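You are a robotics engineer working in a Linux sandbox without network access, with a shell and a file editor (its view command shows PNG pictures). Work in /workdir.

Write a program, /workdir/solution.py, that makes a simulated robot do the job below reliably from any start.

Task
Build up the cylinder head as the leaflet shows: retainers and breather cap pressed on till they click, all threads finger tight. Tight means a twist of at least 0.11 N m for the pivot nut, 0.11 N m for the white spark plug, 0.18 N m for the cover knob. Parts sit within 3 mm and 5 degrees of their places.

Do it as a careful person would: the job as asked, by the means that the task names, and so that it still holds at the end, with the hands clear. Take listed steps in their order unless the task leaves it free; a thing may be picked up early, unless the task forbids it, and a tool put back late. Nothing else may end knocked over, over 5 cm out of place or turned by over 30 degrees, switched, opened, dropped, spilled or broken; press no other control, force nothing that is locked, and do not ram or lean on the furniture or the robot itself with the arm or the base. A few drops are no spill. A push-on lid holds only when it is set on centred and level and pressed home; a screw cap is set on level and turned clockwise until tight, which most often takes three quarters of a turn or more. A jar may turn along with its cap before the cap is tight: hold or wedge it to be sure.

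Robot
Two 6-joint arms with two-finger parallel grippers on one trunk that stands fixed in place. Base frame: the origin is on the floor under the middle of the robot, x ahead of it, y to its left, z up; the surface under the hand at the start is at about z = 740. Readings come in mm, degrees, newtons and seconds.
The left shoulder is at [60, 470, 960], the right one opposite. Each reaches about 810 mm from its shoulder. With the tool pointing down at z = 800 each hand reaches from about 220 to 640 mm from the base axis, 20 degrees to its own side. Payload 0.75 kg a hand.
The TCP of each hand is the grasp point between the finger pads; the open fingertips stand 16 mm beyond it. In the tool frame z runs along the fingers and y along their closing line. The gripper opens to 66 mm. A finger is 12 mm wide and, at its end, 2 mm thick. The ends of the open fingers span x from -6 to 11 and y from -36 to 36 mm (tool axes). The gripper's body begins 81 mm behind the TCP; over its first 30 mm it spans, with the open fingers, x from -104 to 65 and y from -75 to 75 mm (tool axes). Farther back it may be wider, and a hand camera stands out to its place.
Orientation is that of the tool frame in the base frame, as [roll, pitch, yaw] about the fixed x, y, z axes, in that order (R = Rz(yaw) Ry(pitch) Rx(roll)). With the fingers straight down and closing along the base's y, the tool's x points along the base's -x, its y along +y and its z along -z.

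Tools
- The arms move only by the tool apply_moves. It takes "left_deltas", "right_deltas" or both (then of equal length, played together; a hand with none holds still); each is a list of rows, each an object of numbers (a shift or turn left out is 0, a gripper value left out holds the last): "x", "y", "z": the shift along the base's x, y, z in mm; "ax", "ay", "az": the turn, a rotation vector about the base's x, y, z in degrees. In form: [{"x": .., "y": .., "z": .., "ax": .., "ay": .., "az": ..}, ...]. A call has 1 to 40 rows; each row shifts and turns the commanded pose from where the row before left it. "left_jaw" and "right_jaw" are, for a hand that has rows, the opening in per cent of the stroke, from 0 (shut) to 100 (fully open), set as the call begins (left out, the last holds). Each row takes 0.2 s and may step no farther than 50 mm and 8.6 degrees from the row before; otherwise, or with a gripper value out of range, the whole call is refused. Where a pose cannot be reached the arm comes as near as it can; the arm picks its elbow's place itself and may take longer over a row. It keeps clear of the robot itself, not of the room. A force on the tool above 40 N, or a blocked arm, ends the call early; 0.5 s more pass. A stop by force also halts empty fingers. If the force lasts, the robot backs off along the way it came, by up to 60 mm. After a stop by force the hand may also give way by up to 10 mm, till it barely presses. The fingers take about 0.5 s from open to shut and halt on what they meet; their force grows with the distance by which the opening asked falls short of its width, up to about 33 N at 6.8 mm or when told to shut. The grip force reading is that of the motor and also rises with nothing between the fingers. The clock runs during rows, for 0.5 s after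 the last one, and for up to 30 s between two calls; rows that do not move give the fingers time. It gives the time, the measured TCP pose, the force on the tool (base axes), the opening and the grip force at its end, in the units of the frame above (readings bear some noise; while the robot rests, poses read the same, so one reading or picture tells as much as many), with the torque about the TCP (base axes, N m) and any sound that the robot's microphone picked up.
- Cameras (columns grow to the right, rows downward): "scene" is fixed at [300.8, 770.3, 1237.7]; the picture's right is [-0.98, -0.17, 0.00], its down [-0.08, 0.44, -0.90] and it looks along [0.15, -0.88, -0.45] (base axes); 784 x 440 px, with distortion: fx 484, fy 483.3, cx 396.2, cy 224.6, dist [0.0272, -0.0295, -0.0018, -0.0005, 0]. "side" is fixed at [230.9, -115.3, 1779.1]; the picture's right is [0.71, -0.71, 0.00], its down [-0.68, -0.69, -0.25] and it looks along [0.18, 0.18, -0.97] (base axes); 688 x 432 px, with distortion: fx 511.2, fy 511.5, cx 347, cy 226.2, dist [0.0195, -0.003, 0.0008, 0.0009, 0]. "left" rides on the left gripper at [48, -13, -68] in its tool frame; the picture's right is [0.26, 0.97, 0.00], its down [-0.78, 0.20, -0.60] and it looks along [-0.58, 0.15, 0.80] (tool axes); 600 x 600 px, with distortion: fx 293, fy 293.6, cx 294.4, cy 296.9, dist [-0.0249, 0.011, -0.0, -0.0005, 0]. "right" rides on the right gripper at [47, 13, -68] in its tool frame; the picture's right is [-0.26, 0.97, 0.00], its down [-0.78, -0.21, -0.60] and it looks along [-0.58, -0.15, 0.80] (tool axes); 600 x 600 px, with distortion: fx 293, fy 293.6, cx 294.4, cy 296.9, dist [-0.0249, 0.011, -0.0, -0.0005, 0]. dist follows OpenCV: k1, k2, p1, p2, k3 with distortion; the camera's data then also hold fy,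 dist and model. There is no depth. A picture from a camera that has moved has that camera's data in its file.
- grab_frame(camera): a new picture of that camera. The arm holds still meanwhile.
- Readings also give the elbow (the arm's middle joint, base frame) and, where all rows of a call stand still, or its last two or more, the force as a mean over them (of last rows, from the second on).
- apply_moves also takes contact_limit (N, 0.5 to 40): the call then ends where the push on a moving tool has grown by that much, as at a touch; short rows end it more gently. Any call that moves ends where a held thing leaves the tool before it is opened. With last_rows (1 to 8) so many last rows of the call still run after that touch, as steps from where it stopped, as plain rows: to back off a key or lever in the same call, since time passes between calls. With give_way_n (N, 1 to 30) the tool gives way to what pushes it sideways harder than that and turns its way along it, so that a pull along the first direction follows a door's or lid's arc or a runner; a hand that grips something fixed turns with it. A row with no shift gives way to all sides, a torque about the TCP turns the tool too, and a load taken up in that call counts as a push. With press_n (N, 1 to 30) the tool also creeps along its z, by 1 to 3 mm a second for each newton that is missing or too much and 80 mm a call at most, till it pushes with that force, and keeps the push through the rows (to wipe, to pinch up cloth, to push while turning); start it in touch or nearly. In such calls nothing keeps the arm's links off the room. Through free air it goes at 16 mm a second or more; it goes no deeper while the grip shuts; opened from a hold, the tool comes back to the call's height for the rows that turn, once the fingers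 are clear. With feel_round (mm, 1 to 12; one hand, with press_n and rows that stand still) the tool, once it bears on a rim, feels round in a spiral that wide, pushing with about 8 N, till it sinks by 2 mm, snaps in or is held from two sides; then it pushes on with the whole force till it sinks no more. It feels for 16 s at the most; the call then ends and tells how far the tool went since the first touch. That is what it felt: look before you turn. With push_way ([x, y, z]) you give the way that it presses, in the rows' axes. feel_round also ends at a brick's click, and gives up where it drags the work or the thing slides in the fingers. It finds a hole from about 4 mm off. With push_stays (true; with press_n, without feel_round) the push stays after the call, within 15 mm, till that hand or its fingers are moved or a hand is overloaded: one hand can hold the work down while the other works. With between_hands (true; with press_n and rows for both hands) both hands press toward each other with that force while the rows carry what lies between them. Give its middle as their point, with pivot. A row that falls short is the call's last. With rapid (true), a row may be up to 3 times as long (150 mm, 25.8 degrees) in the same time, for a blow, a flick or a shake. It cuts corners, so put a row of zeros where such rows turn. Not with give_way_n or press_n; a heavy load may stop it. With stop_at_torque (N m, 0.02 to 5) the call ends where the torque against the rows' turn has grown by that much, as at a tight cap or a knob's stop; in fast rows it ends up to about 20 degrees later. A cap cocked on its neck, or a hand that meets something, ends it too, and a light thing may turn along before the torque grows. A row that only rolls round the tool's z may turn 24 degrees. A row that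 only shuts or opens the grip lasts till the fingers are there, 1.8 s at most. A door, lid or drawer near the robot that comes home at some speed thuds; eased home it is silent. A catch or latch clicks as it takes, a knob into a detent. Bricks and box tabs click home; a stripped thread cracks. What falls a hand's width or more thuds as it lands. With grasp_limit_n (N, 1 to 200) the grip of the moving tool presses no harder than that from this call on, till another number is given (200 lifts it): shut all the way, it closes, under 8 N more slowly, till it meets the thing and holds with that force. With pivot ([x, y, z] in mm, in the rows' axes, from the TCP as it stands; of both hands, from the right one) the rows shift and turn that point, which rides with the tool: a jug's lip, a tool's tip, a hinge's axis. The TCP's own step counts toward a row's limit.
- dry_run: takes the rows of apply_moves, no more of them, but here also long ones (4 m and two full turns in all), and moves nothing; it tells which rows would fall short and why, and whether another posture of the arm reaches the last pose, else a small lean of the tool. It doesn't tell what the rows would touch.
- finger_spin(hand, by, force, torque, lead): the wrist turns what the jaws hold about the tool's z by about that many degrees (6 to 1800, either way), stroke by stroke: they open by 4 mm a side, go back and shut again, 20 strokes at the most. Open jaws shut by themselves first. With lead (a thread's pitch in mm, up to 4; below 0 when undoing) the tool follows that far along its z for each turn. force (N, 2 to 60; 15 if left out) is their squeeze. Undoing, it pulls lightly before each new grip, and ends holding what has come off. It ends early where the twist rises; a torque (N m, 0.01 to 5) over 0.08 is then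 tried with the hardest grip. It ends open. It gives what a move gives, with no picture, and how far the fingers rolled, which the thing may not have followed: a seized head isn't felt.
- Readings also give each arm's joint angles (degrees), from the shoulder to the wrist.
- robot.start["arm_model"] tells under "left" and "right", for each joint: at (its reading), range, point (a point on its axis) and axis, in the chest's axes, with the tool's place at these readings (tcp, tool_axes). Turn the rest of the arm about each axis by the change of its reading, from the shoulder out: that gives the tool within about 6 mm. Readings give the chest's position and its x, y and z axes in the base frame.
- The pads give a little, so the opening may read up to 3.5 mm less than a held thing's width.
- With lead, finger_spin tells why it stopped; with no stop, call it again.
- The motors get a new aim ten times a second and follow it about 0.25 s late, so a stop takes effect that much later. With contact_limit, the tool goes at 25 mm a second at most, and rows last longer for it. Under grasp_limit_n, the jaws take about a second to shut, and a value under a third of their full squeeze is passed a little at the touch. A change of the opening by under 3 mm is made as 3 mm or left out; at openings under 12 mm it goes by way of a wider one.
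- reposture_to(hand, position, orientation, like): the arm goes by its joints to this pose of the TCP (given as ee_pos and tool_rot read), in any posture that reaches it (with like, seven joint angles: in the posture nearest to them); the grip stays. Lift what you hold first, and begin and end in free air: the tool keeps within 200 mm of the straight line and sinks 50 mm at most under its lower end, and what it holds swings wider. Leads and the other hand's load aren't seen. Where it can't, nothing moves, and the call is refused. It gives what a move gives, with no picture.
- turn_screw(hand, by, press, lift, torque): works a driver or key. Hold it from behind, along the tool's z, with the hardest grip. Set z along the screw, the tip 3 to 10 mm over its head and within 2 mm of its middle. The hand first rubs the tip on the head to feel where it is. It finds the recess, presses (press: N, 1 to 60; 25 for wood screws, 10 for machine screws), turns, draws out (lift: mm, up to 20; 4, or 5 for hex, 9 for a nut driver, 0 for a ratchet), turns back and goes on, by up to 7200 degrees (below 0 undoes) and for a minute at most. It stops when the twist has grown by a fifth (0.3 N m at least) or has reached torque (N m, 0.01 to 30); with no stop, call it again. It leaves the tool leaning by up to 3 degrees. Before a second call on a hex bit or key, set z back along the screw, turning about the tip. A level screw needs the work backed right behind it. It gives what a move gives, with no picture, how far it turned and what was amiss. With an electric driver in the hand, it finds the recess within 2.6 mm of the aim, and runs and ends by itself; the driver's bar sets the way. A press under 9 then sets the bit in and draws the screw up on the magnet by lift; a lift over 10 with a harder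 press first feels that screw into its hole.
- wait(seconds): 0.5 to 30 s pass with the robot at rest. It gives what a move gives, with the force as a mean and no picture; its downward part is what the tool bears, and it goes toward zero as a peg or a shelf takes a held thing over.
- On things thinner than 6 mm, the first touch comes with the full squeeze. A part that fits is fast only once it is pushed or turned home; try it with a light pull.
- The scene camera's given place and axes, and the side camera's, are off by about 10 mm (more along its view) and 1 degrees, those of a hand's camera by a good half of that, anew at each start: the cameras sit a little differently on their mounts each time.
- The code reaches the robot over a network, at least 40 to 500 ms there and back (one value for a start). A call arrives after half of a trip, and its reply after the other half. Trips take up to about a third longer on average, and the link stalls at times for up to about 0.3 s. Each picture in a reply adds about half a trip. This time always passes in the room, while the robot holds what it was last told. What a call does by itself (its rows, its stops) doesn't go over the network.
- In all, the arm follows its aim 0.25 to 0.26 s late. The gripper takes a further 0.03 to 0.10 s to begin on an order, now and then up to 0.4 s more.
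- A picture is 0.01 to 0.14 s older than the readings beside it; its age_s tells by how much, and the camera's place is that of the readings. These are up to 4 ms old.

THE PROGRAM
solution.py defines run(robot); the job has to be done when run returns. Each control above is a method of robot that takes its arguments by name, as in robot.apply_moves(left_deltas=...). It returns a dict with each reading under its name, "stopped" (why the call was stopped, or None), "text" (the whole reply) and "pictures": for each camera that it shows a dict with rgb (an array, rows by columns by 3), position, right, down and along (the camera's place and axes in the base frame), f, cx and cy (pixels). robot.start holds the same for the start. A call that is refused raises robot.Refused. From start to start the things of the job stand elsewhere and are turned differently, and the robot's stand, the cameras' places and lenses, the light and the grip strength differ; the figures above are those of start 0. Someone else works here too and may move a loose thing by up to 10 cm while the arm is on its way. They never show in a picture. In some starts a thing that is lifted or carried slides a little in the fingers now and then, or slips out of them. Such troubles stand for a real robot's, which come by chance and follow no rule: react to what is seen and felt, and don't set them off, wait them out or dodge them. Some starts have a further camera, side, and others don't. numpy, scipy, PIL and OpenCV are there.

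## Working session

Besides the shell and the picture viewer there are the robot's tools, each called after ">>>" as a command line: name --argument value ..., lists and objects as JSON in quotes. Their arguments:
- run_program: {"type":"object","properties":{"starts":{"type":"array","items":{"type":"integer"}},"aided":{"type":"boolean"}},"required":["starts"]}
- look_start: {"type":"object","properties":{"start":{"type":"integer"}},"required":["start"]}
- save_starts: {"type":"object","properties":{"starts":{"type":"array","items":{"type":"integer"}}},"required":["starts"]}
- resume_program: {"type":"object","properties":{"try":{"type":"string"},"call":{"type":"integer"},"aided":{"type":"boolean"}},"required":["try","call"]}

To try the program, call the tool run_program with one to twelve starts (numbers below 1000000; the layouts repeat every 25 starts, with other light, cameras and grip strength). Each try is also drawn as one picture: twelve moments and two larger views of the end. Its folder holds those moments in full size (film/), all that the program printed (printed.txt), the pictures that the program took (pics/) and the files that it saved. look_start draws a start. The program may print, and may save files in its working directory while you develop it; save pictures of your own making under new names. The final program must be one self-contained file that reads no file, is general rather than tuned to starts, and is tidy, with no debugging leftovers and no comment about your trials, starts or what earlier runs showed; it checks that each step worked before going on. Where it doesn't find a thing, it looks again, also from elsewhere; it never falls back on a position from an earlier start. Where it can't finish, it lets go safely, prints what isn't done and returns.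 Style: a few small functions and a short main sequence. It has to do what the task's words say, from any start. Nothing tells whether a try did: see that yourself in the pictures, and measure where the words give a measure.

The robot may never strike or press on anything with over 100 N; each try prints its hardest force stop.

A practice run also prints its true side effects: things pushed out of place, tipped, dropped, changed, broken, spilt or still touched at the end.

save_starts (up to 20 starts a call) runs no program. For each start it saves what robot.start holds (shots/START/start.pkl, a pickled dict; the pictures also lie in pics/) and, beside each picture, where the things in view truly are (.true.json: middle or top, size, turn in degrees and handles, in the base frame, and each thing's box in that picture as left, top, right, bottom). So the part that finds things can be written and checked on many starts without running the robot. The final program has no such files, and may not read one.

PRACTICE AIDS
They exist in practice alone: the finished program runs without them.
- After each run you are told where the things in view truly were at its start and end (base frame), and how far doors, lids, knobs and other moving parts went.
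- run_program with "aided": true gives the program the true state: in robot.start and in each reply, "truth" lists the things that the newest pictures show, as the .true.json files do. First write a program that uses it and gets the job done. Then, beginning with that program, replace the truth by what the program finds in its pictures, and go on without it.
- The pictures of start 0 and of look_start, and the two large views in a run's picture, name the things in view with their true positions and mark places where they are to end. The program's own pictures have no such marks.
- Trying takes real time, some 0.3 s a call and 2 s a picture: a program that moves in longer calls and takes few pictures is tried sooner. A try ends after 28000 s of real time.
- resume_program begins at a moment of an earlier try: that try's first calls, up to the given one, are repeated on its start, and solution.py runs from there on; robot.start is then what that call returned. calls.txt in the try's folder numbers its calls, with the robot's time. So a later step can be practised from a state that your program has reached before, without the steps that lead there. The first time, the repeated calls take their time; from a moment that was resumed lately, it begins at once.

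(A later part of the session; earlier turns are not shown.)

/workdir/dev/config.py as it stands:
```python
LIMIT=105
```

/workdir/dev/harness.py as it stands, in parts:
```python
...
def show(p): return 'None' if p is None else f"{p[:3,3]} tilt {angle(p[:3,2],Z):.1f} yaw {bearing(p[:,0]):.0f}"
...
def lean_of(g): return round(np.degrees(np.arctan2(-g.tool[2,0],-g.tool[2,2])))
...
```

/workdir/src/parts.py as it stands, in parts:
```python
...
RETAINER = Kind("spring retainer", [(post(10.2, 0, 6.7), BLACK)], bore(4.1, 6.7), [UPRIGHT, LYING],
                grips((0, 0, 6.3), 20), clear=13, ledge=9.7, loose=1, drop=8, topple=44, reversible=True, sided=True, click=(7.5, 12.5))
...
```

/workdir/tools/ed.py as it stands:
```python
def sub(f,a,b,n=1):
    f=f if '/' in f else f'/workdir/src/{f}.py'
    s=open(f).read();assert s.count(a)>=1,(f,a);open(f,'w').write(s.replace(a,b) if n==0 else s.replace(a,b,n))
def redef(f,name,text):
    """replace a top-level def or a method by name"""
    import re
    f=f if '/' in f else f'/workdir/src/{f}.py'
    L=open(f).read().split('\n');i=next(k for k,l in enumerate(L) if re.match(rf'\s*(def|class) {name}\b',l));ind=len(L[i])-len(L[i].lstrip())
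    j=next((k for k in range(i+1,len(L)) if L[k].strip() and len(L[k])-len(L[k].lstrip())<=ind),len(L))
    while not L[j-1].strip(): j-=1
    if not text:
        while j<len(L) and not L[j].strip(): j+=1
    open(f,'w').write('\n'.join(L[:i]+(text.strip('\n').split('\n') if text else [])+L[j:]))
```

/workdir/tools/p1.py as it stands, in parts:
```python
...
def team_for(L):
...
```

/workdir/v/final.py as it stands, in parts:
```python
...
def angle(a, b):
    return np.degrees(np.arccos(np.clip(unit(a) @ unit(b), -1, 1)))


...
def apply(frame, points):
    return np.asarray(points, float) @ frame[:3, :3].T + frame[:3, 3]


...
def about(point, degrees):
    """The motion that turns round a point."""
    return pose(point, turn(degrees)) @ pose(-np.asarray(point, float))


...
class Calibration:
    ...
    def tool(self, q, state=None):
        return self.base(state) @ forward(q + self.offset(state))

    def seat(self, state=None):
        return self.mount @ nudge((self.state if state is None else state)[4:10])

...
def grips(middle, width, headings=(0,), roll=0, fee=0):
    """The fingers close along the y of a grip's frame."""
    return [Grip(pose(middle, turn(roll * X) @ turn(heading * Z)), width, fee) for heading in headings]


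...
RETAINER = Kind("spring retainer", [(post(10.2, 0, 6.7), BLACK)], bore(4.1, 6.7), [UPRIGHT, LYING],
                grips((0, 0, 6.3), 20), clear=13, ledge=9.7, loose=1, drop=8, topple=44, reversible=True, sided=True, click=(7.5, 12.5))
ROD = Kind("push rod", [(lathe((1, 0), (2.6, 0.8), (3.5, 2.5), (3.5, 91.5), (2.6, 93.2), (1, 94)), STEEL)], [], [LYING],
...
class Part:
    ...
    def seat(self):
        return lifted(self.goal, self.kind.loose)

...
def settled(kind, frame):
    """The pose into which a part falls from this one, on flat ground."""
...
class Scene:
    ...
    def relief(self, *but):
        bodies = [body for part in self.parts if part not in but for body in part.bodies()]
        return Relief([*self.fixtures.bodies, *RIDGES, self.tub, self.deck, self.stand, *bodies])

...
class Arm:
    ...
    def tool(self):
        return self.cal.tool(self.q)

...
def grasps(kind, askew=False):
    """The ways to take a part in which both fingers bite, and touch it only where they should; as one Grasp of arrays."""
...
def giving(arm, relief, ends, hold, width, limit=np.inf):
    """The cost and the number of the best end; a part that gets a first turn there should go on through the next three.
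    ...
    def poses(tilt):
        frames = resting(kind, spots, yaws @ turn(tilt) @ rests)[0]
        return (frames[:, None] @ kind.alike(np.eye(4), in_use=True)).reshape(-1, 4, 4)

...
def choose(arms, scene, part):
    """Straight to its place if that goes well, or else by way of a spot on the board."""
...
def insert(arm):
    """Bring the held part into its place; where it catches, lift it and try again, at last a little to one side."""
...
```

```bash
cd /workdir && for i in $(seq 40); do pgrep -f stub.py >/dev/null || break; sleep 5; done; cat /tmp/stub.out | cut -c1-250
```

```text
not done []
1190 END t=2005 real=162 not done: []
not done ['retainer', 'retainer', 'rod', 'rod', 'arm', 'arm', 'nut', 'nut', 'plug', 'gasket', 'cover', 'knob', 'cap']
348 END t=679 real=287 not done: ['retainer', 'retainer', 'rod', 'rod', 'arm', 'arm', 'nut', 'nut', 'plug', 'gasket', 'cover', 'knob', 'cap']
-- 25
      1  arm the rocker arm does not lie as was thought
      1  gasket the gasket does not sit right
      1  knob the force on the tool passed its limit
      3  nut the pivot nut is not tight yet
-- 40
     15  retainer no hand can take the spring retainer
```

```bash
cd /workdir && cut -c1-200 /tmp/stub/x_start40/log.txt | grep -v "gauge\|near\|lower\|draw \[" | sed -n 1,90p; cat tools/stub.py | cut -c1-260
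```

```text
24 survey
24     spring [-136.6   95.1    0.1] tilt 0.0 yaw -22 0.00
24     spring [-147.7   21.2    0.1] tilt 0.0 yaw -160 0.00
24     retainer None 0.00
24     retainer None 0.00
24     arm [-43.6 192.9   0. ] tilt 0.0 yaw 90 0.00
24     arm [129.5 199.8  -1.6] tilt 19.7 yaw -161 0.00
24     nut [ 75.2 317.2   0. ] tilt 0.0 yaw -114 0.00
24     nut [-119.5  270.3   -0. ] tilt 0.0 yaw 51 0.00
24     plug [  1.1 -82.5  10.5] tilt 89.3 yaw -4 0.00
24     gasket [ -74.9 -165.6    8.1] tilt 0.0 yaw 180 0.00
24     cover [  74.2 -325.5   -0.5] tilt 0.2 yaw 26 0.00
24     knob [167.2  -1.8  -6.4] tilt 73.1 yaw -14 0.00
24     cap [154.   81.5  -1.4] tilt 90.2 yaw -127 0.00
24   room [4, 4, 4, 8, 4, 4, 5, 3, 2, 200, 39] right [-15.1 -23.6   0. ]
37   drawn [-15.1 -23.6   0. ] 0.0
56 survey
56     spring [-136.6   95.1    0.1] tilt 0.0 yaw -22 0.00
56     spring [-147.7   21.2    0.1] tilt 0.0 yaw -160 0.00
56     retainer [-32.2 109.3   6.6] tilt 180.0 yaw -86 0.00
56     retainer [-101.7  212.4    0. ] tilt 0.0 yaw 153 0.00
56     arm [-43.6 192.9   0. ] tilt 0.0 yaw 90 0.00
56     arm [129.5 199.8  -1.6] tilt 19.7 yaw -161 0.00
56     nut [ 75.2 317.2   0. ] tilt 0.0 yaw -114 0.00
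56     nut [-119.5  270.3   -0. ] tilt 0.0 yaw 51 0.00
56     plug None 0.00
56     gasket [ -74.9 -165.6    8.1] tilt 0.0 yaw 180 0.00
56     cover [  74.2 -325.5   -0.5] tilt 0.2 yaw 26 0.00
56     knob [167.2  -1.8  -6.4] tilt 73.1 yaw -14 0.00
56     cap [154.   81.5  -1.4] tilt 90.2 yaw -127 0.00
56 == spring#0 placed=False t=92 real=25 cpu=26
56  plan spring right cost 8 lean 9 w 19 gap 31.0 final True tilt 9
59  confirm [-136.6   95.1    0.1] tilt 0.0 yaw -22 0.00 |unseen
66 == spring#0 placed=False t=107 real=28 cpu=28
67   watch left None
79  inspect 0.85 True [-4. 20. 96.] tilt 0.0 yaw 0 |unseen
79 == spring#1 placed=False t=123 real=29 cpu=28
79  plan spring right cost 6 lean 9 w 19 gap 31.0 final True tilt 9
81  confirm [-147.7   21.2    0.1] tilt 0.0 yaw -160 0.00 |unseen
88 == spring#1 placed=False t=134 real=30 cpu=30
89   watch left None
101  inspect 0.85 True [ -4. -20.  96.] tilt 0.0 yaw 0 |unseen
101 == retainer#2 placed=False t=148 real=31 cpu=30
101   room [200] right [13.7 20.9 -0. ]
113   drawn [13.6 21.   0. ] 0.0
132 survey
132     retainer [-32.2 109.3   6.6] tilt 180.0 yaw -86 0.00
132     retainer [-101.7  212.4    0. ] tilt 0.0 yaw 153 0.00
132     arm [-43.6 192.9   0. ] tilt 0.0 yaw 90 0.00
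132     arm [129.5 199.8  -1.6] tilt 19.7 yaw -161 0.00
132     nut [ 75.2 317.2   0. ] tilt 0.0 yaw -114 0.00
132     nut [-119.5  270.3   -0. ] tilt 0.0 yaw 51 0.00
132     plug [  1.1 -82.5  10.5] tilt 89.3 yaw -4 0.00
132     gasket [ -74.9 -165.6    8.1] tilt 0.0 yaw 180 0.00
132     cover [  74.2 -325.5   -0.5] tilt 0.2 yaw 26 0.00
132     knob [167.2  -1.8  -6.4] tilt 73.1 yaw -14 0.00
132     cap [154.   81.5  -1.4] tilt 90.2 yaw -127 0.00
132 == retainer#2 placed=False t=193 real=67 cpu=61
132   room [200] right [-15.1 -23.6   0. ]
146   drawn [-15.1 -23.6   0. ] 0.0
165 survey
165     retainer [-32.2 109.3   6.6] tilt 180.0 yaw -86 0.00
165     retainer [-101.7  212.4    0. ] tilt 0.0 yaw 153 0.00
165     arm [-43.6 192.9   0. ] tilt 0.0 yaw 90 0.00
165     arm [129.5 199.8  -1.6] tilt 19.7 yaw -161 0.00
165     nut [ 75.2 317.2   0. ] tilt 0.0 yaw -114 0.00
165     nut None 0.00
165     plug [  1.1 -82.5  10.5] tilt 89.3 yaw -4 0.00
165     gasket [ -74.9 -165.6    8.1] tilt 0.0 yaw 180 0.00
165     cover [  74.2 -325.5   -0.5] tilt 0.2 yaw 26 0.00
165     knob [167.2  -1.8  -6.4] tilt 73.1 yaw -14 0.00
165     cap [154.   81.5  -1.4] tilt 90.2 yaw -127 0.00
165 == retainer#2 placed=False t=250 real=127 cpu=107
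165   room [200] right [20.5 14.3 -0. ]
178   drawn [20.5 14.3  0. ] 0.0
197 survey
197     retainer [-32.2 109.3   6.6] tilt 180.0 yaw -86 0.00
197     retainer [-101.7  212.4    0. ] tilt 0.0 yaw 153 0.00
197     arm [-43.6 192.9   0. ] tilt 0.0 yaw 90 0.00
197     arm [129.5 199.8  -1.6] tilt 19.7 yaw -161 0.00
197     nut [ 75.2 317.2   0. ] tilt 0.0 yaw -114 0.00
197     nut [-119.5  270.3   -0. ] tilt 0.0 yaw 51 0.00
197     plug [  1.1 -82.5  10.5] tilt 89.3 yaw -4 0.00
197     gasket [ -74.9 -165.6    8.1] tilt 0.0 yaw 180 0.00
197     cover [  74.2 -325.5   -0.5] tilt 0.2 yaw 26 0.00
197     knob [167.2  -1.8  -6.4] tilt 73.1 yaw -14 0.00
197     cap [154.   81.5  -1.4] tilt 90.2 yaw -127 0.00
197 == retainer#2 placed=False t=304 real=165 cpu=141
197 !! SETBACK retainer no hand can take the spring retainer F [0, 0, 0] T [0, 0, 0] gap 66.0   
198 == retainer#2 placed=False t=306 real=170 cpu=146
"""stub.py S [fail rate]: run the dev harness on a kinematic stand-in with faked sight, to catch slips in the code"""
import sys,os; sys.path[:0]=['/workdir/tools','/workdir/dev']
import p1,harness,job,find,arm as armmod,kin,plan
from harness import *
S=int(sys.argv[1]);RATE=float(sys.argv[2]) if len(sys.argv)>2 else 0;L=S%25;rng=np.random.default_rng(S)
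os.makedirs(f'/tmp/stub/x_start{S}',exist_ok=True);os.chdir(f'/tmp/stub/x_start{S}')
ARMS,SCENE,H=p1.team_for(L);START=pickle.load(open(f'/workdir/shots/{L}/start.pkl','rb'))
bad=lambda k=1: rng.random()<RATE*k
class Fake:
    class Refused(Exception): pass
    def __init__(s):
        s.start=START;s.t=0;s.sh={a.side:a.shoulder for a in ARMS};s.gap={a.side:66. for a in ARMS};s.cmd={};s.q={};s.width=0
        for h in s.sh:
            r,p,y=START[h+'_tool_rot'];s.cmd[h]=pose(START[h+'_ee_pos']-s.sh[h],turn(y*Z)@turn(p*Y)@turn(r*X));s.q[h]=inverse(s.cmd[h])
    def reply(s,stop=None,heard=None):
        r=dict(stopped=stop,heard=heard,time_s=s.t,text='')
        for h,q in s.q.items():
            T=forward(q);r[h+'_ee_pos']=T[:3,3]+s.sh[h];r[h+'_tool_rot']=Rotation.from_matrix(T[:3,:3]).as_euler('xyz',degrees=True)
            r[h+'_joint angles']=list(np.insert(q*((-1,1,1,-1,1,-1) if h=='left' else 1),2,0));r[h+'_finger_gap']=s.gap[h];r[h+'_gripper_force']=0;r[h+'_force']=r[h+'_wrist_torque']=[0,0,0]
        return r
    def settle(s,h):
        q=inverse(s.cmd[h]);q=q-sag(q);d=q-s.q[h];s.q[h]=np.clip(s.q[h]+np.sign(d)*np.maximum(np.abs(d)-SLACK,0),*LIMITS.T)
    def reposture_to(s,hand,position,orientation,like):
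        s.cmd[hand]=pose(position-s.sh[hand],Rotation.from_euler('xyz',orientation,degrees=True).as_matrix());s.settle(hand);s.t+=1.5;return s.reply()
    def wait(s,seconds): return s.reply()
    def apply_moves(s,**k):
        h='left' if 'left_deltas' in k else 'right';rows=k[h+'_deltas'];assert 1<=len(rows)<=40;m=3 if k.get('rapid') else 1;stop=heard=None
        for r in rows:
            v=np.array([r.get(c,0) for c in('x','y','z','ax','ay','az')])
            if norm(v[:3])>50*m or norm(v[3:])>8.6*m: print('REFUSED',v);raise s.Refused('row too long')
        fr=sys._getframe();names=[]
        while fr: names.append(fr.f_code.co_name);loc=fr;s.__dict__.setdefault('F',{})[fr.f_code.co_name]=fr.f_locals;fr=fr.f_back
        if h+'_jaw' in k:
            g=k[h+'_jaw']*.66;a=next(a for a in W.team.arms if a.side==h) if W.team else None
            s.gap[h]=g if g>0 else (0 if bad() else s.F['take']['grasp'].width-1) if 'take' in names else s.gap[h] if a and a.held else 8 if 'draw_board' in names else 13 if 'tighten' in names and not bad(.1) else 0
        if 'stop_at_torque' in k and 'tighten' in names and (s.F['tighten']['part'].pose-s.F['tighten']['part'].goal)[2,3]<.1: rows=rows[:5];stop='the torque grew by the amount asked'
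        if 'press' in names and s.F['press'].get('force',0)>=17 and 'rise' not in names and 'relax' not in names and not bad(3): heard='snap'
        stuck='bites' in names and 'before' in s.F['bites'] and not bad(4)
        if bad(.1): rows=rows[:len(rows)//2];stop='the force on the tool passed its limit'
        for r in rows:
            v=np.array([r.get(c,0) for c in('x','y','z','ax','ay','az')]);s.cmd[h]=pose(s.cmd[h][:3,3]+v[:3],turn(v[3:])@s.cmd[h][:3,:3]);stuck or s.settle(h)
        s.t+=.2*len(rows)+.7;return s.reply(stop,heard)
    def grab_frame(s,camera):
        d=dict(START['pictures'][camera])
        if camera in s.q:
            T=pose(s.sh[camera])@forward(s.q[camera])@next(a.mount for a in (W.team.arms if W.team else ARMS) if a.side==camera);d.update(position=T[:3,3],right=T[:3,0],down=T[:3,1],along=T[:3,2])
        s.t+=.5;return dict(pictures={camera:d},stopped=None)
def patch(name,f):
    for m in(job,find,armmod,plan,harness):
        if hasattr(m,name): setattr(m,name,f)
patch('find_board',lambda p:pose(H))
patch('refit',lambda kind,frame,*a,**k:(frame@pose(rotation=turn(4*Z*(kind is ROCKER and bad(2)))),.2 if bad(.3) else .85))
GN=[0]
def ftrack(kind,frame,*a,**k):
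    if kind is GASKET and sys._getframe(1).f_code.co_name=='inspect' and GN[0]<4: GN[0]+=1;return frame@about(-44*X,-5*Y),.8,False
    return (lifted(frame,3),.6,True) if bad(.4) else (frame,.85,False)
patch('track',ftrack)
Calibration.learn=lambda *a,**k:.9
def place_leaflet(s,p):
    if not s.leaflet_found: s.stand,s.leaflet_found=SCENE.stand,True
def locate(s,parts,*a,**k):
    for p in parts:
        n=s.parts.index(p);f=SCENE.parts[n].pose
        if p.kind is ROD and f is SCENE.parts[n].holder: f=resting(ROD,np.array([[-130.,100]]),LYING[None])[0][0]
        p.lose()
        if not bad() and f is not None: p.pose=settled(p.kind,f) if f is not SCENE.parts[n].pose else f
Scene.place_leaflet,Scene.locate,Scene.shows=place_leaflet,locate,lambda *a:not bad()
def hk(tag,*a):
    if tag=='aside': SCENE.parts[W.team.scene.parts.index(a[0])].pose=settled(a[0].kind,a[0].pose)
    harness.hook(tag,*a)
HOOK[0]=hk
W.H=H;harness.run(Fake());print(open('log.txt').read().splitlines()[-1])
```

```bash
cd /workdir && cat > tools/flip.py <<'E'
import sys,os; sys.path[:0]=['/workdir/tools','/workdir/dev']
import p1
from harness import *
for L in map(int,sys.argv[1:]):
    arms,scene,H=p1.team_for(L)
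    for p in scene.parts[:2]: p.pose=p.goal;p.perched=p.placed=p.done=True
    part=scene.parts[2];part.pose=part.seat()@about(RETAINER.middle,180*X);part.perched=True
    for step in range(4):
        t=time.time()
        try: plan=choose(arms,scene,part)
        except Setback as e: print(L,e);break
        arm=plan.arm;tool=plan.start@plan.grasp.tool
        print(L,step,show(part.pose),arm.side,f'cost {plan.cost:.0f} lean {lean_of(plan.grasp)} tilt {angle(tool[:3,2],-Z):.0f} pad {apply(plan.grasp.hold,PAD)} w {plan.grasp.width} final {plan.ends.final} {time.time()-t:.1f}s')
        if plan.ends.final: break
        _,k=giving(arm,scene.relief(part),plan.ends,plan.grasp.hold,plan.grasp.width)
        print('   end',show(plan.ends.poses[k]),'hand tilt',round(angle((plan.ends.poses[k]@plan.grasp.hold)[:3,2],-Z)))
        part.pose=settled(RETAINER,plan.ends.poses[k]);part.perched=False;part.detours+=1
E
export OMP_NUM_THREADS=1; python3 tools/flip.py 0 15 21
```

```text
0 0 [ -4.   20.  126.2] tilt 180.0 yaw 0 left cost 46 lean -135 tilt 45 pad [0.  0.  6.3] w 20 final False 3.9s
   end [-98.3 217.9  10.2] tilt 90.0 yaw 15 hand tilt 45
0 1 [-98.3 217.9  10.2] tilt 90.0 yaw 150 left cost 18 lean 45 tilt 45 pad [0.  0.  6.3] w 20 final True 0.4s
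15 0 [ -4.   20.  126.2] tilt 180.0 yaw 0 left cost 46 lean -135 tilt 45 pad [0.  0.  6.3] w 20 final False 5.2s
   end [-31.7 292.1  10.2] tilt 90.0 yaw -165 hand tilt 45
15 1 [-31.7 292.1  10.2] tilt 90.0 yaw -30 left cost 18 lean 45 tilt 45 pad [0.  0.  6.3] w 20 final True 0.4s
21 0 [ -4.   20.  126.2] tilt 180.0 yaw 0 left cost 47 lean -135 tilt 45 pad [0.  0.  6.3] w 20 final False 3.7s
   end [ -2.9 313.3  10.2] tilt 90.0 yaw 165 hand tilt 45
21 1 [ -2.9 313.3  10.2] tilt 90.0 yaw -60 left cost 19 lean 45 tilt 45 pad [0.  0.  6.3] w 20 final True 0.3s
```

```bash
cd /workdir && python3 - <<'E'
import sys; sys.path.insert(0,'tools')
from ed import *
sub('parts','''grips((0, 0, 6.3), 20), clear=13, ledge=9.7, loose=1, drop=8, topple=44, reversible=True, sided=True, click=(7.5, 12.5))''','''grips((0, 0, 6.3), 20) + grips((0, 0, 0.8), 20, fee=2), clear=13, ledge=9.7, loose=1, drop=8, topple=44,
                reversible=True, sided=True, click=(7.5, 12.5))''')
E
export OMP_NUM_THREADS=1; python3 tools/flip.py 0 15 21
```

```text
0 0 [ -4.   20.  126.2] tilt 180.0 yaw 0 left cost 46 lean -135 tilt 45 pad [0.  0.  6.3] w 20 final False 6.4s
   end [-98.3 217.9  10.2] tilt 90.0 yaw 15 hand tilt 45
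0 1 [-98.3 217.9  10.2] tilt 90.0 yaw 150 left cost 18 lean 45 tilt 45 pad [0.  0.  6.3] w 20 final True 0.5s
15 0 [ -4.   20.  126.2] tilt 180.0 yaw 0 left cost 46 lean -135 tilt 45 pad [0.  0.  6.3] w 20 final False 8.0s
   end [-31.7 292.1  10.2] tilt 90.0 yaw -165 hand tilt 45
15 1 [-31.7 292.1  10.2] tilt 90.0 yaw -30 left cost 18 lean 45 tilt 45 pad [0.  0.  6.3] w 20 final True 0.6s
21 0 [ -4.   20.  126.2] tilt 180.0 yaw 0 left cost 47 lean -135 tilt 45 pad [0.  0.  6.3] w 20 final False 8.4s
   end [ -2.9 313.3  10.2] tilt 90.0 yaw 165 hand tilt 45
21 1 [ -2.9 313.3  10.2] tilt 90.0 yaw -60 left cost 19 lean 45 tilt 45 pad [0.  0.  6.3] w 20 final True 0.3s
```

```bash
cd /workdir && sed -i 's/grips((0, 0, 0.8), 20, fee=2)/grips((0, 0, 0.8), 20)/' src/parts.py && export OMP_NUM_THREADS=1; python3 tools/flip.py 0 15 21; python3 - <<'E'
import sys; sys.path.insert(0,'/workdir/src')
from job import *
g=grasps(RETAINER)
for t,h,w,gap,fee in zip(*g):
    lean=round(np.degrees(np.arctan2(-t[2,0],-t[2,2])))
    if abs(lean) in (135,45,9,171) and gap>30: print(lean,apply(h,PAD).round(1),round(fee,1))
E
```

```text
0 0 [ -4.   20.  126.2] tilt 180.0 yaw 0 left cost 46 lean -135 tilt 45 pad [0.  0.  0.8] w 20 final False 6.1s
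   end [-98.3 217.9  10.2] tilt 90.0 yaw 15 hand tilt 45
0 1 [-98.3 217.9  10.2] tilt 90.0 yaw 150 left cost 18 lean 45 tilt 45 pad [0.  0.  6.3] w 20 final True 0.6s
15 0 [ -4.   20.  126.2] tilt 180.0 yaw 0 left cost 46 lean -135 tilt 45 pad [0.  0.  0.8] w 20 final False 7.0s
   end [-31.7 292.1  10.2] tilt 90.0 yaw -165 hand tilt 45
15 1 [-31.7 292.1  10.2] tilt 90.0 yaw -30 left cost 18 lean 45 tilt 45 pad [0.  0.  6.3] w 20 final True 0.5s
21 0 [ -4.   20.  126.2] tilt 180.0 yaw 0 left cost 47 lean -135 tilt 45 pad [0.  0.  0.8] w 20 final False 10.7s
   end [ -2.9 313.3  10.2] tilt 90.0 yaw 165 hand tilt 45
21 1 [ -2.9 313.3  10.2] tilt 90.0 yaw -60 left cost 19 lean 45 tilt 45 pad [0.  0.  6.3] w 20 final True 0.7s
-171 [0.  0.  6.3] 12.5
-135 [0.  0.  6.3] 0.0
-45 [0.  0.  6.3] 0.0
-9 [0.  0.  6.3] 0.0
9 [0.  0.  6.3] 0.0
45 [0.  0.  6.3] 0.0
135 [0.  0.  6.3] 0.0
171 [0.  0.  6.3] 12.5
-171 [0.3 0.  4.1] 3.0
-135 [1.6 0.  4.7] 3.0
-45 [1.6 0.  7.9] 3.0
-9 [0.3 0.  8.5] 3.0
9 [-0.3  0.   8.5] 3.0
45 [-1.6  0.   7.9] 3.0
135 [-1.6  0.   4.7] 3.0
171 [-0.3  0.   4.1] 3.0
-171 [0.7 0.  1.9] 9.0
-135 [3.2 0.  3.1] 9.0
-45 [3.2 0.  9.5] 9.0
-9 [ 0.7  0.  10.7] 17.9
9 [-0.7  0.  10.7] 17.9
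45 [-3.2  0.   9.5] 9.0
135 [-3.2  0.   3.1] 9.0
171 [-0.7  0.   1.9] 9.0
-171 [0.  0.  0.8] 0.0
-135 [0.  0.  0.8] 0.0
-45 [0.  0.  0.8] 0.0
-9 [0.  0.  0.8] 7.7
9 [0.  0.  0.8] 7.7
45 [0.  0.  0.8] 0.0
135 [0.  0.  0.8] 0.0
171 [0.  0.  0.8] 0.0
-171 [ 0.3  0.  -1.4] 3.0
-135 [ 1.6  0.  -0.8] 3.0
-45 [1.6 0.  2.4] 3.0
-9 [0.3 0.  3. ] 3.0
9 [-0.3  0.   3. ] 3.0
45 [-1.6  0.   2.4] 3.0
135 [-1.6  0.  -0.8] 3.0
171 [-0.3  0.  -1.4] 3.0
-171 [ 0.7  0.  -3.6] 13.1
-135 [ 3.2  0.  -2.4] 9.0
-45 [3.2 0.  4. ] 9.0
-9 [0.7 0.  5.2] 9.0
9 [-0.7  0.   5.2] 9.0
45 [-3.2  0.   4. ] 9.0
135 [-3.2  0.  -2.4] 9.0
171 [-0.7  0.  -3.6] 13.1
```

```bash
cd /workdir && cp -r src v/src_030 && cat solution.py && cat dev/config.py && python3 -c "
import sys; sys.path.insert(0,'dev'); import harness; print('ok')"; free -m; df -h /workdir | tail -1
```

```text
import sys; sys.path.insert(0,'/workdir/dev')
import os; os.environ["OMP_NUM_THREADS"]=os.environ["OPENBLAS_NUM_THREADS"]="1"
from harness import run
LIMIT=105
ok
               total        used        free      shared  buff/cache   available
Mem:            3984         437        3342          13         499        3546
Swap:              0           0           0
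/dev/vda        252G   15G   67G  18% /
```

>>> run_program --starts '[176,178,181,182,184,187,188,189,192,193]' --aided true

```text
start 176: the program ran to its end; ended at 1777 s after 898 calls; force stops 0; side effects: none; picture: runs/030_start176/film.png
truly, at the start (base frame, mm): valve spring middle [342.0, -79.0, 761.0], turned -61.0 degrees; push rod middle [535.0, 0.0, 797.0], turned -90.0 degrees; rocker arm middle [480.0, 33.0, 757.0], turned -19.0 degrees; valve spring middle [383.0, 8.0, 761.0], turned 124.0 degrees; push rod middle [535.0, 50.0, 797.0], turned -90.0 degrees; rocker arm middle [574.0, -28.0, 757.0], turned -156.0 degrees; cork gasket middle [380.0, -315.0, 760.0], turned -90.0 degrees; rocker cover middle [503.0, -463.0, 783.0], turned 162.0 degrees; spring retainer middle [348.0, -178.0, 754.0], turned -79.0 degrees; pivot nut middle [416.0, 175.0, 757.0], turned -73.0 degrees; spring retainer middle [472.0, -38.0, 754.0], turned 139.0 degrees; pivot nut middle [360.0, 220.0, 750.0], turned -87.0 degrees; white spark plug middle [514.0, -264.0, 761.0], turned -52.0 degrees; cover knob middle [581.0, -227.0, 755.0], turned -4.0 degrees; breather cap middle [454.0, -262.0, 759.0], turned -102.0 degrees; cylinder head middle [455.0, -150.0, 824.0], turned -90.0 degrees
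truly, at the end (base frame, mm): valve spring middle [418.0, -196.0, 857.0], turned -73.0 degrees; push rod middle [465.0, -158.0, 835.0], turned -117.0 degrees; rocker arm middle [442.0, -157.0, 885.0], turned -92.0 degrees; valve spring middle [419.0, -157.0, 857.0], turned 74.0 degrees; push rod middle [464.0, -198.0, 835.0], turned -133.0 degrees; rocker arm middle [441.0, -197.0, 885.0], turned -90.0 degrees; cork gasket middle [440.0, -177.0, 850.0], turned -91.0 degrees; rocker cover middle [440.0, -178.0, 885.0], turned -91.0 degrees; spring retainer middle [418.0, -157.0, 872.0], turned -93.0 degrees; pivot nut middle [440.0, -197.0, 895.0], turned 179.0 degrees; spring retainer middle [418.0, -197.0, 872.0], turned 63.0 degrees; pivot nut middle [440.0, -157.0, 895.0], turned -7.0 degrees; white spark plug middle [368.0, -176.0, 870.0], turned 59.0 degrees; cover knob middle [440.0, -177.0, 898.0], turned 82.0 degrees; breather cap middle [468.0, -179.0, 920.0], turned 171.0 degrees; cylinder head middle [422.0, -177.0, 824.0], turned -91.0 degrees
not done []

start 178: the program ran to its end; ended at 1847 s after 1045 calls; force stops 0; side effects: none; picture: runs/030_start178/film.png
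truly, at the start (base frame, mm): valve spring middle [290.0, 207.0, 761.0], turned 69.0 degrees; push rod middle [485.0, 250.0, 797.0], turned -90.0 degrees; rocker arm middle [533.0, 294.0, 756.0], turned -118.0 degrees; valve spring middle [275.0, 22.0, 761.0], turned -178.0 degrees; push rod middle [485.0, 300.0, 797.0], turned -90.0 degrees; rocker arm middle [371.0, 252.0, 757.0], turned -163.0 degrees; cork gasket middle [330.0, -65.0, 760.0], turned -90.0 degrees; rocker cover middle [338.0, -186.0, 783.0], turned 1.0 degrees; spring retainer middle [258.0, 97.0, 754.0], turned 1.0 degrees; pivot nut middle [375.0, 358.0, 757.0], turned 20.0 degrees; spring retainer middle [452.0, 244.0, 754.0], turned -170.0 degrees; pivot nut middle [462.0, 412.0, 757.0], turned 70.0 degrees; white spark plug middle [541.0, -4.0, 751.0], turned -5.0 degrees; cover knob middle [536.0, -147.0, 753.0], turned -127.0 degrees; breather cap middle [553.0, 64.0, 749.0], turned -3.0 degrees; cylinder head middle [405.0, 100.0, 824.0], turned -90.0 degrees
truly, at the end (base frame, mm): valve spring middle [382.0, 97.0, 857.0], turned 75.0 degrees; push rod middle [427.0, 139.0, 835.0], turned -101.0 degrees; rocker arm middle [406.0, 98.0, 885.0], turned -88.0 degrees; valve spring middle [381.0, 137.0, 857.0], turned -102.0 degrees; push rod middle [428.0, 99.0, 835.0], turned -116.0 degrees; rocker arm middle [405.0, 138.0, 885.0], turned -89.0 degrees; cork gasket middle [404.0, 118.0, 850.0], turned -89.0 degrees; rocker cover middle [404.0, 118.0, 885.0], turned -89.0 degrees; spring retainer middle [382.0, 97.0, 872.0], turned 17.0 degrees; pivot nut middle [403.0, 138.0, 895.0], turned -22.0 degrees; spring retainer middle [381.0, 137.0, 872.0], turned -179.0 degrees; pivot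 nut middle [404.0, 98.0, 895.0], turned 2.0 degrees; white spark plug middle [331.0, 116.0, 870.0], turned 105.0 degrees; cover knob middle [403.0, 118.0, 898.0], turned 140.0 degrees; breather cap middle [432.0, 118.0, 920.0], turned 28.0 degrees; cylinder head middle [385.0, 117.0, 824.0], turned -89.0 degrees
not done []

start 181: the program ran to its end; ended at 2192 s after 941 calls; force stops 0; side effects: none; picture: runs/030_start181/film.png
truly, at the start (base frame, mm): valve spring middle [308.0, -74.0, 761.0], turned -48.0 degrees; push rod middle [535.0, 0.0, 797.0], turned -90.0 degrees; rocker arm middle [302.0, -129.0, 757.0], turned 38.0 degrees; valve spring middle [302.0, -197.0, 761.0], turned 3.0 degrees; push rod middle [535.0, 50.0, 797.0], turned -90.0 degrees; rocker arm middle [492.0, 2.0, 757.0], turned 178.0 degrees; cork gasket middle [380.0, -315.0, 760.0], turned -90.0 degrees; rocker cover middle [432.0, -504.0, 783.0], turned 125.0 degrees; spring retainer middle [380.0, -10.0, 754.0], turned -123.0 degrees; pivot nut middle [444.0, 152.0, 757.0], turned 34.0 degrees; spring retainer middle [585.0, -57.0, 750.0], turned -154.0 degrees; pivot nut middle [347.0, 173.0, 757.0], turned 26.0 degrees; white spark plug middle [594.0, -272.0, 753.0], turned -91.0 degrees; cover knob middle [577.0, -362.0, 753.0], turned -145.0 degrees; breather cap middle [612.0, -194.0, 749.0], turned 111.0 degrees; cylinder head middle [455.0, -150.0, 824.0], turned -90.0 degrees
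truly, at the end (base frame, mm): valve spring middle [421.0, -190.0, 857.0], turned -52.0 degrees; push rod middle [505.0, -21.0, 797.0], turned -90.0 degrees; rocker arm middle [272.0, -149.0, 757.0], turned 38.0 degrees; valve spring middle [421.0, -150.0, 857.0], turned -45.0 degrees; push rod middle [507.0, 30.0, 797.0], turned -89.0 degrees; rocker arm middle [463.0, -18.0, 757.0], turned 178.0 degrees; cork gasket middle [349.0, -335.0, 760.0], turned -90.0 degrees; rocker cover middle [401.0, -524.0, 783.0], turned 125.0 degrees; spring retainer middle [421.0, -150.0, 872.0], turned -124.0 degrees; pivot nut middle [416.0, 132.0, 757.0], turned 33.0 degrees; spring retainer middle [618.0, 26.0, 743.0], turned -169.0 degrees; pivot nut middle [319.0, 154.0, 757.0], turned 26.0 degrees; white spark plug middle [588.0, -273.0, 750.0], turned -33.0 degrees; cover knob middle [578.0, -365.0, 754.0], turned -65.0 degrees; breather cap middle [484.0, -449.0, 760.0], turned 149.0 degrees; cylinder head middle [425.0, -170.0, 824.0], turned -90.0 degrees
not done ['retainer', 'rod', 'rod', 'arm', 'arm', 'nut', 'nut', 'plug', 'gasket', 'cover', 'knob', 'cap']

start 182: the program ran to its end; ended at 1878 s after 1142 calls; force stops 1, the hardest at 40 N; side effects: none; picture: runs/030_start182/film.png
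truly, at the start (base frame, mm): valve spring middle [294.0, -28.0, 761.0], turned 38.0 degrees; push rod middle [535.0, 50.0, 797.0], turned -90.0 degrees; rocker arm middle [493.0, 75.0, 757.0], turned 168.0 degrees; valve spring middle [447.0, 46.0, 761.0], turned -151.0 degrees; push rod middle [535.0, 100.0, 797.0], turned -90.0 degrees; rocker arm middle [289.0, 103.0, 757.0], turned -167.0 degrees; cork gasket middle [380.0, -265.0, 760.0], turned -90.0 degrees; rocker cover middle [549.0, -433.0, 782.0], turned -178.0 degrees; spring retainer middle [400.0, 24.0, 754.0], turned 31.0 degrees; pivot nut middle [356.0, 198.0, 757.0], turned -72.0 degrees; spring retainer middle [433.0, 93.0, 754.0], turned -66.0 degrees; pivot nut middle [370.0, 257.0, 757.0], turned 8.0 degrees; white spark plug middle [534.0, -215.0, 761.0], turned 77.0 degrees; cover knob middle [628.0, -143.0, 749.0], turned -146.0 degrees; breather cap middle [603.0, -240.0, 749.0], turned -64.0 degrees; cylinder head middle [455.0, -100.0, 824.0], turned -90.0 degrees
truly, at the end (base frame, mm): valve spring middle [450.0, -120.0, 857.0], turned 53.0 degrees; push rod middle [495.0, -80.0, 835.0], turned -45.0 degrees; rocker arm middle [473.0, -120.0, 885.0], turned -90.0 degrees; valve spring middle [450.0, -80.0, 857.0], turned -166.0 degrees; push rod middle [496.0, -120.0, 835.0], turned -48.0 degrees; rocker arm middle [473.0, -80.0, 885.0], turned -91.0 degrees; cork gasket middle [472.0, -100.0, 850.0], turned -90.0 degrees; rocker cover middle [472.0, -100.0, 885.0], turned -90.0 degrees; spring retainer middle [449.0, -80.0, 872.0], turned -14.0 degrees; spring retainer middle [449.0, -120.0, 872.0], turned -110.0 degrees; white spark plug middle [399.0, -100.0, 870.0],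 turned 60.0 degrees; cover knob middle [471.0, -100.0, 898.0], turned 130.0 degrees; breather cap middle [500.0, -100.0, 920.0], turned -53.0 degrees; cylinder head middle [453.0, -100.0, 824.0], turned -90.0 degrees; engine job board middle [424.0, -100.0, 760.0], turned -90.0 degrees
not done []

start 184: the program ran to its end; ended at 1766 s after 1133 calls; force stops 0; side effects: none; picture: runs/030_start184/film.png
truly, at the start (base frame, mm): valve spring middle [308.0, 81.0, 761.0], turned -2.0 degrees; push rod middle [535.0, 100.0, 797.0], turned -90.0 degrees; rocker arm middle [460.0, 89.0, 757.0], turned 11.0 degrees; valve spring middle [564.0, 75.0, 761.0], turned -135.0 degrees; push rod middle [535.0, 150.0, 797.0], turned -90.0 degrees; rocker arm middle [392.0, 100.0, 757.0], turned 159.0 degrees; cork gasket middle [380.0, -215.0, 760.0], turned -90.0 degrees; rocker cover middle [421.0, -353.0, 783.0], turned 167.0 degrees; spring retainer middle [375.0, 160.0, 754.0], turned 114.0 degrees; pivot nut middle [321.0, 290.0, 757.0], turned 126.0 degrees; spring retainer middle [345.0, -39.0, 754.0], turned 12.0 degrees; pivot nut middle [536.0, 211.0, 757.0], turned -52.0 degrees; white spark plug middle [508.0, -267.0, 761.0], turned 176.0 degrees; cover knob middle [603.0, -208.0, 749.0], turned 18.0 degrees; breather cap middle [562.0, -150.0, 759.0], turned 58.0 degrees; cylinder head middle [455.0, -50.0, 824.0], turned -90.0 degrees
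truly, at the end (base frame, mm): valve spring middle [453.0, -68.0, 857.0], turned -76.0 degrees; rocker arm middle [477.0, -68.0, 885.0], turned -90.0 degrees; valve spring middle [453.0, -28.0, 857.0], turned -104.0 degrees; rocker arm middle [476.0, -29.0, 885.0], turned -93.0 degrees; cork gasket middle [475.0, -49.0, 850.0], turned -91.0 degrees; rocker cover middle [475.0, -49.0, 885.0], turned -90.0 degrees; spring retainer middle [453.0, -69.0, 872.0], turned -153.0 degrees; pivot nut middle [475.0, -69.0, 895.0], turned -124.0 degrees; spring retainer middle [453.0, -29.0, 872.0], turned 12.0 degrees; pivot nut middle [475.0, -29.0, 895.0], turned -5.0 degrees; white spark plug middle [403.0, -48.0, 870.0], turned 1.0 degrees; cover knob middle [475.0, -49.0, 898.0], turned 125.0 degrees; breather cap middle [503.0, -49.0, 920.0], turned -88.0 degrees
not done []

start 187: the program ran to its end; ended at 1447 s after 985 calls; force stops 0; side effects: none; picture: runs/030_start187/film.png
truly, at the start (base frame, mm): valve spring middle [326.0, -32.0, 761.0], turned -94.0 degrees; push rod middle [535.0, 0.0, 797.0], turned -90.0 degrees; rocker arm middle [459.0, 0.0, 757.0], turned -90.0 degrees; valve spring middle [330.0, 50.0, 761.0], turned -90.0 degrees; push rod middle [535.0, 50.0, 797.0], turned -90.0 degrees; rocker arm middle [473.0, 48.0, 757.0], turned -84.0 degrees; cork gasket middle [380.0, -315.0, 760.0], turned -90.0 degrees; rocker cover middle [575.0, -450.0, 783.0], turned 33.0 degrees; spring retainer middle [331.0, -192.0, 754.0], turned 111.0 degrees; pivot nut middle [488.0, 124.0, 757.0], turned -161.0 degrees; spring retainer middle [393.0, -19.0, 754.0], turned -163.0 degrees; pivot nut middle [304.0, 153.0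, 757.0], turned -18.0 degrees; white spark plug middle [579.0, -330.0, 761.0], turned 165.0 degrees; cover knob middle [632.0, -127.0, 749.0], turned 154.0 degrees; breather cap middle [576.0, -292.0, 759.0], turned 36.0 degrees; cylinder head middle [455.0, -150.0, 824.0], turned -90.0 degrees
truly, at the end (base frame, mm): valve spring middle [452.0, -169.0, 857.0], turned -110.0 degrees; rocker arm middle [476.0, -129.0, 885.0], turned -89.0 degrees; valve spring middle [452.0, -129.0, 857.0], turned -109.0 degrees; push rod middle [498.0, -170.0, 835.0], turned -63.0 degrees; rocker arm middle [476.0, -169.0, 885.0], turned -88.0 degrees; cork gasket middle [474.0, -149.0, 850.0], turned 90.0 degrees; rocker cover middle [474.0, -150.0, 885.0], turned -90.0 degrees; spring retainer middle [452.0, -129.0, 872.0], turned 111.0 degrees; pivot nut middle [474.0, -129.0, 895.0], turned 158.0 degrees; spring retainer middle [452.0, -169.0, 872.0], turned 166.0 degrees; pivot nut middle [474.0, -169.0, 895.0], turned -36.0 degrees; white spark plug middle [402.0, -149.0, 870.0], turned 44.0 degrees; cover knob middle [474.0, -149.0, 898.0], turned 54.0 degrees; breather cap middle [502.0, -150.0, 920.0], turned -68.0 degrees; cylinder head middle [456.0, -149.0, 824.0], turned -90.0 degrees; engine job board middle [425.0, -150.0, 760.0], turned -90.0 degrees
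not done []

start 188: the program ran to its end; ended at 2021 s after 1165 calls; force stops 0; side effects: none; picture: runs/030_start188/film.png
truly, at the start (base frame, mm): valve spring middle [301.0, 190.0, 761.0], turned -31.0 degrees; push rod middle [535.0, 200.0, 797.0], turned -90.0 degrees; rocker arm middle [319.0, 79.0, 757.0], turned -129.0 degrees; valve spring middle [481.0, 214.0, 761.0], turned -46.0 degrees; push rod middle [535.0, 250.0, 797.0], turned -90.0 degrees; rocker arm middle [459.0, 250.0, 757.0], turned -90.0 degrees; cork gasket middle [380.0, -115.0, 760.0], turned -90.0 degrees; rocker cover middle [393.0, -263.0, 783.0], turned 140.0 degrees; spring retainer middle [572.0, 192.0, 754.0], turned -140.0 degrees; pivot nut middle [353.0, 367.0, 757.0], turned -179.0 degrees; spring retainer middle [412.0, 206.0, 754.0], turned -127.0 degrees; pivot nut middle [419.0, 441.0, 747.0], turned -144.0 degrees; white spark plug middle [607.0, -124.0, 750.0], turned -27.0 degrees; cover knob middle [620.0, 83.0, 749.0], turned -6.0 degrees; breather cap middle [480.0, -165.0, 759.0], turned 167.0 degrees; cylinder head middle [455.0, 50.0, 824.0], turned -90.0 degrees
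truly, at the end (base frame, mm): valve spring middle [445.0, 35.0, 857.0], turned 71.0 degrees; push rod middle [491.0, 75.0, 835.0], turned -124.0 degrees; rocker arm middle [469.0, 75.0, 885.0], turned -90.0 degrees; valve spring middle [445.0, 74.0, 857.0], turned -44.0 degrees; push rod middle [492.0, 34.0, 835.0], turned -148.0 degrees; rocker arm middle [469.0, 35.0, 885.0], turned -91.0 degrees; cork gasket middle [467.0, 54.0, 850.0], turned -90.0 degrees; rocker cover middle [468.0, 54.0, 885.0], turned -90.0 degrees; spring retainer middle [445.0, 35.0, 872.0], turned -170.0 degrees; pivot nut middle [468.0, 74.0, 895.0], turned 67.0 degrees; spring retainer middle [446.0, 75.0, 872.0], turned -124.0 degrees; pivot nut middle [467.0, 34.0, 895.0], turned -35.0 degrees; white spark plug middle [396.0, 55.0, 870.0], turned 165.0 degrees; cover knob middle [468.0, 54.0, 898.0], turned -60.0 degrees; breather cap middle [496.0, 54.0, 920.0], turned 74.0 degrees; blue t-shirt middle [676.0, -467.0, 790.0], its own corners (two of the hem, then the upper outer ends) [[719.0, -368.0, 746.0], [700.0, -400.0, 745.0], [636.0, -370.0, 774.0], [651.0, -370.0, 748.0]], the middle of its top edge [655.0, -525.0, 822.0], 12% lying open
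not done []

start 189: the program ran to its end; ended at 1573 s after 940 calls; force stops 0; side effects: none; picture: runs/030_start189/film.png
truly, at the start (base frame, mm): valve spring middle [323.0, -18.0, 761.0], turned -160.0 degrees; push rod middle [535.0, 0.0, 797.0], turned -90.0 degrees; rocker arm middle [481.0, -9.0, 757.0], turned -52.0 degrees; valve spring middle [417.0, -42.0, 761.0], turned -145.0 degrees; push rod middle [535.0, 50.0, 797.0], turned -90.0 degrees; rocker arm middle [459.0, 50.0, 757.0], turned -90.0 degrees; cork gasket middle [380.0, -315.0, 760.0], turned -90.0 degrees; rocker cover middle [548.0, -473.0, 783.0], turned -138.0 degrees; spring retainer middle [553.0, -41.0, 754.0], turned 38.0 degrees; pivot nut middle [296.0, 121.0, 757.0], turned 34.0 degrees; spring retainer middle [321.0, -185.0, 754.0], turned -138.0 degrees; pivot nut middle [427.0, 183.0, 757.0], turned -85.0 degrees; white spark plug middle [610.0, -222.0, 750.0], turned -143.0 degrees; cover knob middle [569.0, -306.0, 759.0], turned -152.0 degrees; breather cap middle [501.0, -323.0, 759.0], turned -171.0 degrees; cylinder head middle [455.0, -150.0, 824.0], turned -90.0 degrees
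truly, at the end (base frame, mm): valve spring middle [418.0, -193.0, 857.0], turned -131.0 degrees; push rod middle [466.0, -156.0, 835.0], turned -119.0 degrees; rocker arm middle [442.0, -194.0, 885.0], turned -92.0 degrees; valve spring middle [420.0, -154.0, 857.0], turned -86.0 degrees; push rod middle [464.0, -196.0, 835.0], turned -157.0 degrees; rocker arm middle [444.0, -155.0, 885.0], turned -92.0 degrees; cork gasket middle [441.0, -175.0, 850.0], turned 87.0 degrees; rocker cover middle [441.0, -174.0, 885.0], turned -92.0 degrees; spring retainer middle [420.0, -153.0, 872.0], turned -58.0 degrees; spring retainer middle [418.0, -193.0, 872.0], turned 178.0 degrees; pivot nut middle [442.0, -155.0, 895.0], turned -138.0 degrees; white spark plug middle [369.0, -171.0, 870.0], turned 178.0 degrees; cover knob middle [441.0, -175.0, 898.0], turned -100.0 degrees; breather cap middle [469.0, -175.0, 920.0], turned -39.0 degrees; cylinder head middle [423.0, -174.0, 824.0], turned -93.0 degrees; engine job board middle [394.0, -171.0, 760.0], turned -92.0 degrees
not done []

start 192: the program ran to its end; ended at 1833 s after 1036 calls; force stops 2, the hardest at 40 N; side effects: none; picture: runs/030_start192/film.png
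truly, at the start (base frame, mm): valve spring middle [317.0, 266.0, 761.0], turned 71.0 degrees; push rod middle [485.0, 250.0, 797.0], turned -90.0 degrees; rocker arm middle [382.0, 233.0, 757.0], turned 158.0 degrees; valve spring middle [554.0, 256.0, 749.0], turned -88.0 degrees; push rod middle [485.0, 300.0, 797.0], turned -90.0 degrees; rocker arm middle [536.0, 311.0, 755.0], turned 58.0 degrees; cork gasket middle [330.0, -65.0, 760.0], turned -90.0 degrees; rocker cover middle [324.0, -201.0, 783.0], turned -24.0 degrees; spring retainer middle [338.0, 215.0, 754.0], turned 174.0 degrees; pivot nut middle [446.0, 386.0, 757.0], turned -108.0 degrees; spring retainer middle [510.0, 191.0, 754.0], turned 73.0 degrees; pivot nut middle [498.0, 376.0, 757.0], turned -77.0 degrees; white spark plug middle [523.0, -50.0, 761.0], turned -179.0 degrees; cover knob middle [417.0, -82.0, 765.0], turned -110.0 degrees; breather cap middle [548.0, -14.0, 749.0], turned -12.0 degrees; cylinder head middle [405.0, 100.0, 824.0], turned -90.0 degrees
truly, at the end (base frame, mm): valve spring middle [398.0, 120.0, 857.0], turned 108.0 degrees; push rod middle [444.0, 120.0, 835.0], turned -103.0 degrees; rocker arm middle [423.0, 119.0, 885.0], turned -91.0 degrees; valve spring middle [398.0, 80.0, 857.0], turned 172.0 degrees; push rod middle [444.0, 80.0, 835.0], turned -109.0 degrees; rocker arm middle [421.0, 80.0, 885.0], turned -90.0 degrees; cork gasket middle [420.0, 100.0, 850.0], turned -90.0 degrees; rocker cover middle [420.0, 100.0, 885.0], turned -90.0 degrees; spring retainer middle [398.0, 80.0, 872.0], turned -113.0 degrees; pivot nut middle [420.0, 120.0, 895.0], turned -123.0 degrees; spring retainer middle [398.0, 120.0, 872.0], turned 74.0 degrees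; pivot nut middle [420.0, 80.0, 895.0], turned -137.0 degrees; white spark plug middle [348.0, 100.0, 870.0], turned 166.0 degrees; cover knob middle [420.0, 100.0, 898.0], turned -121.0 degrees; breather cap middle [449.0, 100.0, 921.0], turned 55.0 degrees; blue t-shirt middle [626.0, -417.0, 790.0], its own corners (two of the hem, then the upper outer ends) [[669.0, -318.0, 746.0], [650.0, -350.0, 745.0], [586.0, -320.0, 774.0], [601.0, -320.0, 748.0]], the middle of its top edge [605.0, -475.0, 822.0], 12% lying open
not done []

start 193: the program ran to its end; ended at 2175 s after 1181 calls; force stops 0; side effects: shirt basket was pushed out of place; picture: runs/030_start193/film.png
truly, at the start (base frame, mm): valve spring middle [356.0, 159.0, 761.0], turned -161.0 degrees; push rod middle [535.0, 150.0, 797.0], turned -90.0 degrees; rocker arm middle [381.0, 211.0, 757.0], turned 135.0 degrees; valve spring middle [410.0, 110.0, 761.0], turned -21.0 degrees; push rod middle [535.0, 200.0, 797.0], turned -90.0 degrees; rocker arm middle [599.0, 192.0, 749.0], turned -84.0 degrees; cork gasket middle [380.0, -165.0, 760.0], turned -90.0 degrees; rocker cover middle [405.0, -346.0, 783.0], turned 174.0 degrees; spring retainer middle [289.0, 15.0, 754.0], turned 50.0 degrees; pivot nut middle [429.0, 352.0, 757.0], turned -164.0 degrees; spring retainer middle [584.0, 108.0, 750.0], turned -71.0 degrees; pivot nut middle [495.0, 246.0, 757.0], turned 148.0 degrees; white spark plug middle [497.0, -218.0, 761.0], turned 156.0 degrees; cover knob middle [564.0, 24.0, 760.0], turned -29.0 degrees; breather cap middle [572.0, -183.0, 759.0], turned 150.0 degrees; cylinder head middle [455.0, 0.0, 824.0], turned -90.0 degrees
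truly, at the end (base frame, mm): valve spring middle [447.0, -20.0, 857.0], turned 134.0 degrees; push rod middle [493.0, 19.0, 835.0], turned -68.0 degrees; rocker arm middle [471.0, 20.0, 885.0], turned -90.0 degrees; valve spring middle [447.0, 20.0, 857.0], turned 40.0 degrees; push rod middle [493.0, -21.0, 835.0], turned -68.0 degrees; rocker arm middle [471.0, -20.0, 885.0], turned -92.0 degrees; cork gasket middle [469.0, 0.0, 850.0], turned -90.0 degrees; rocker cover middle [469.0, 0.0, 885.0], turned -90.0 degrees; spring retainer middle [447.0, 20.0, 872.0], turned 67.0 degrees; pivot nut middle [469.0, 20.0, 895.0], turned 40.0 degrees; spring retainer middle [447.0, -20.0, 872.0], turned -69.0 degrees; pivot nut middle [469.0, -20.0, 895.0], turned 28.0 degrees; white spark plug middle [397.0, 0.0, 870.0], turned 94.0 degrees; cover knob middle [604.0, 0.0, 754.0], turned -132.0 degrees; breather cap middle [569.0, -184.0, 760.0], turned 150.0 degrees; cylinder head middle [451.0, 0.0, 824.0], turned -90.0 degrees
late
```

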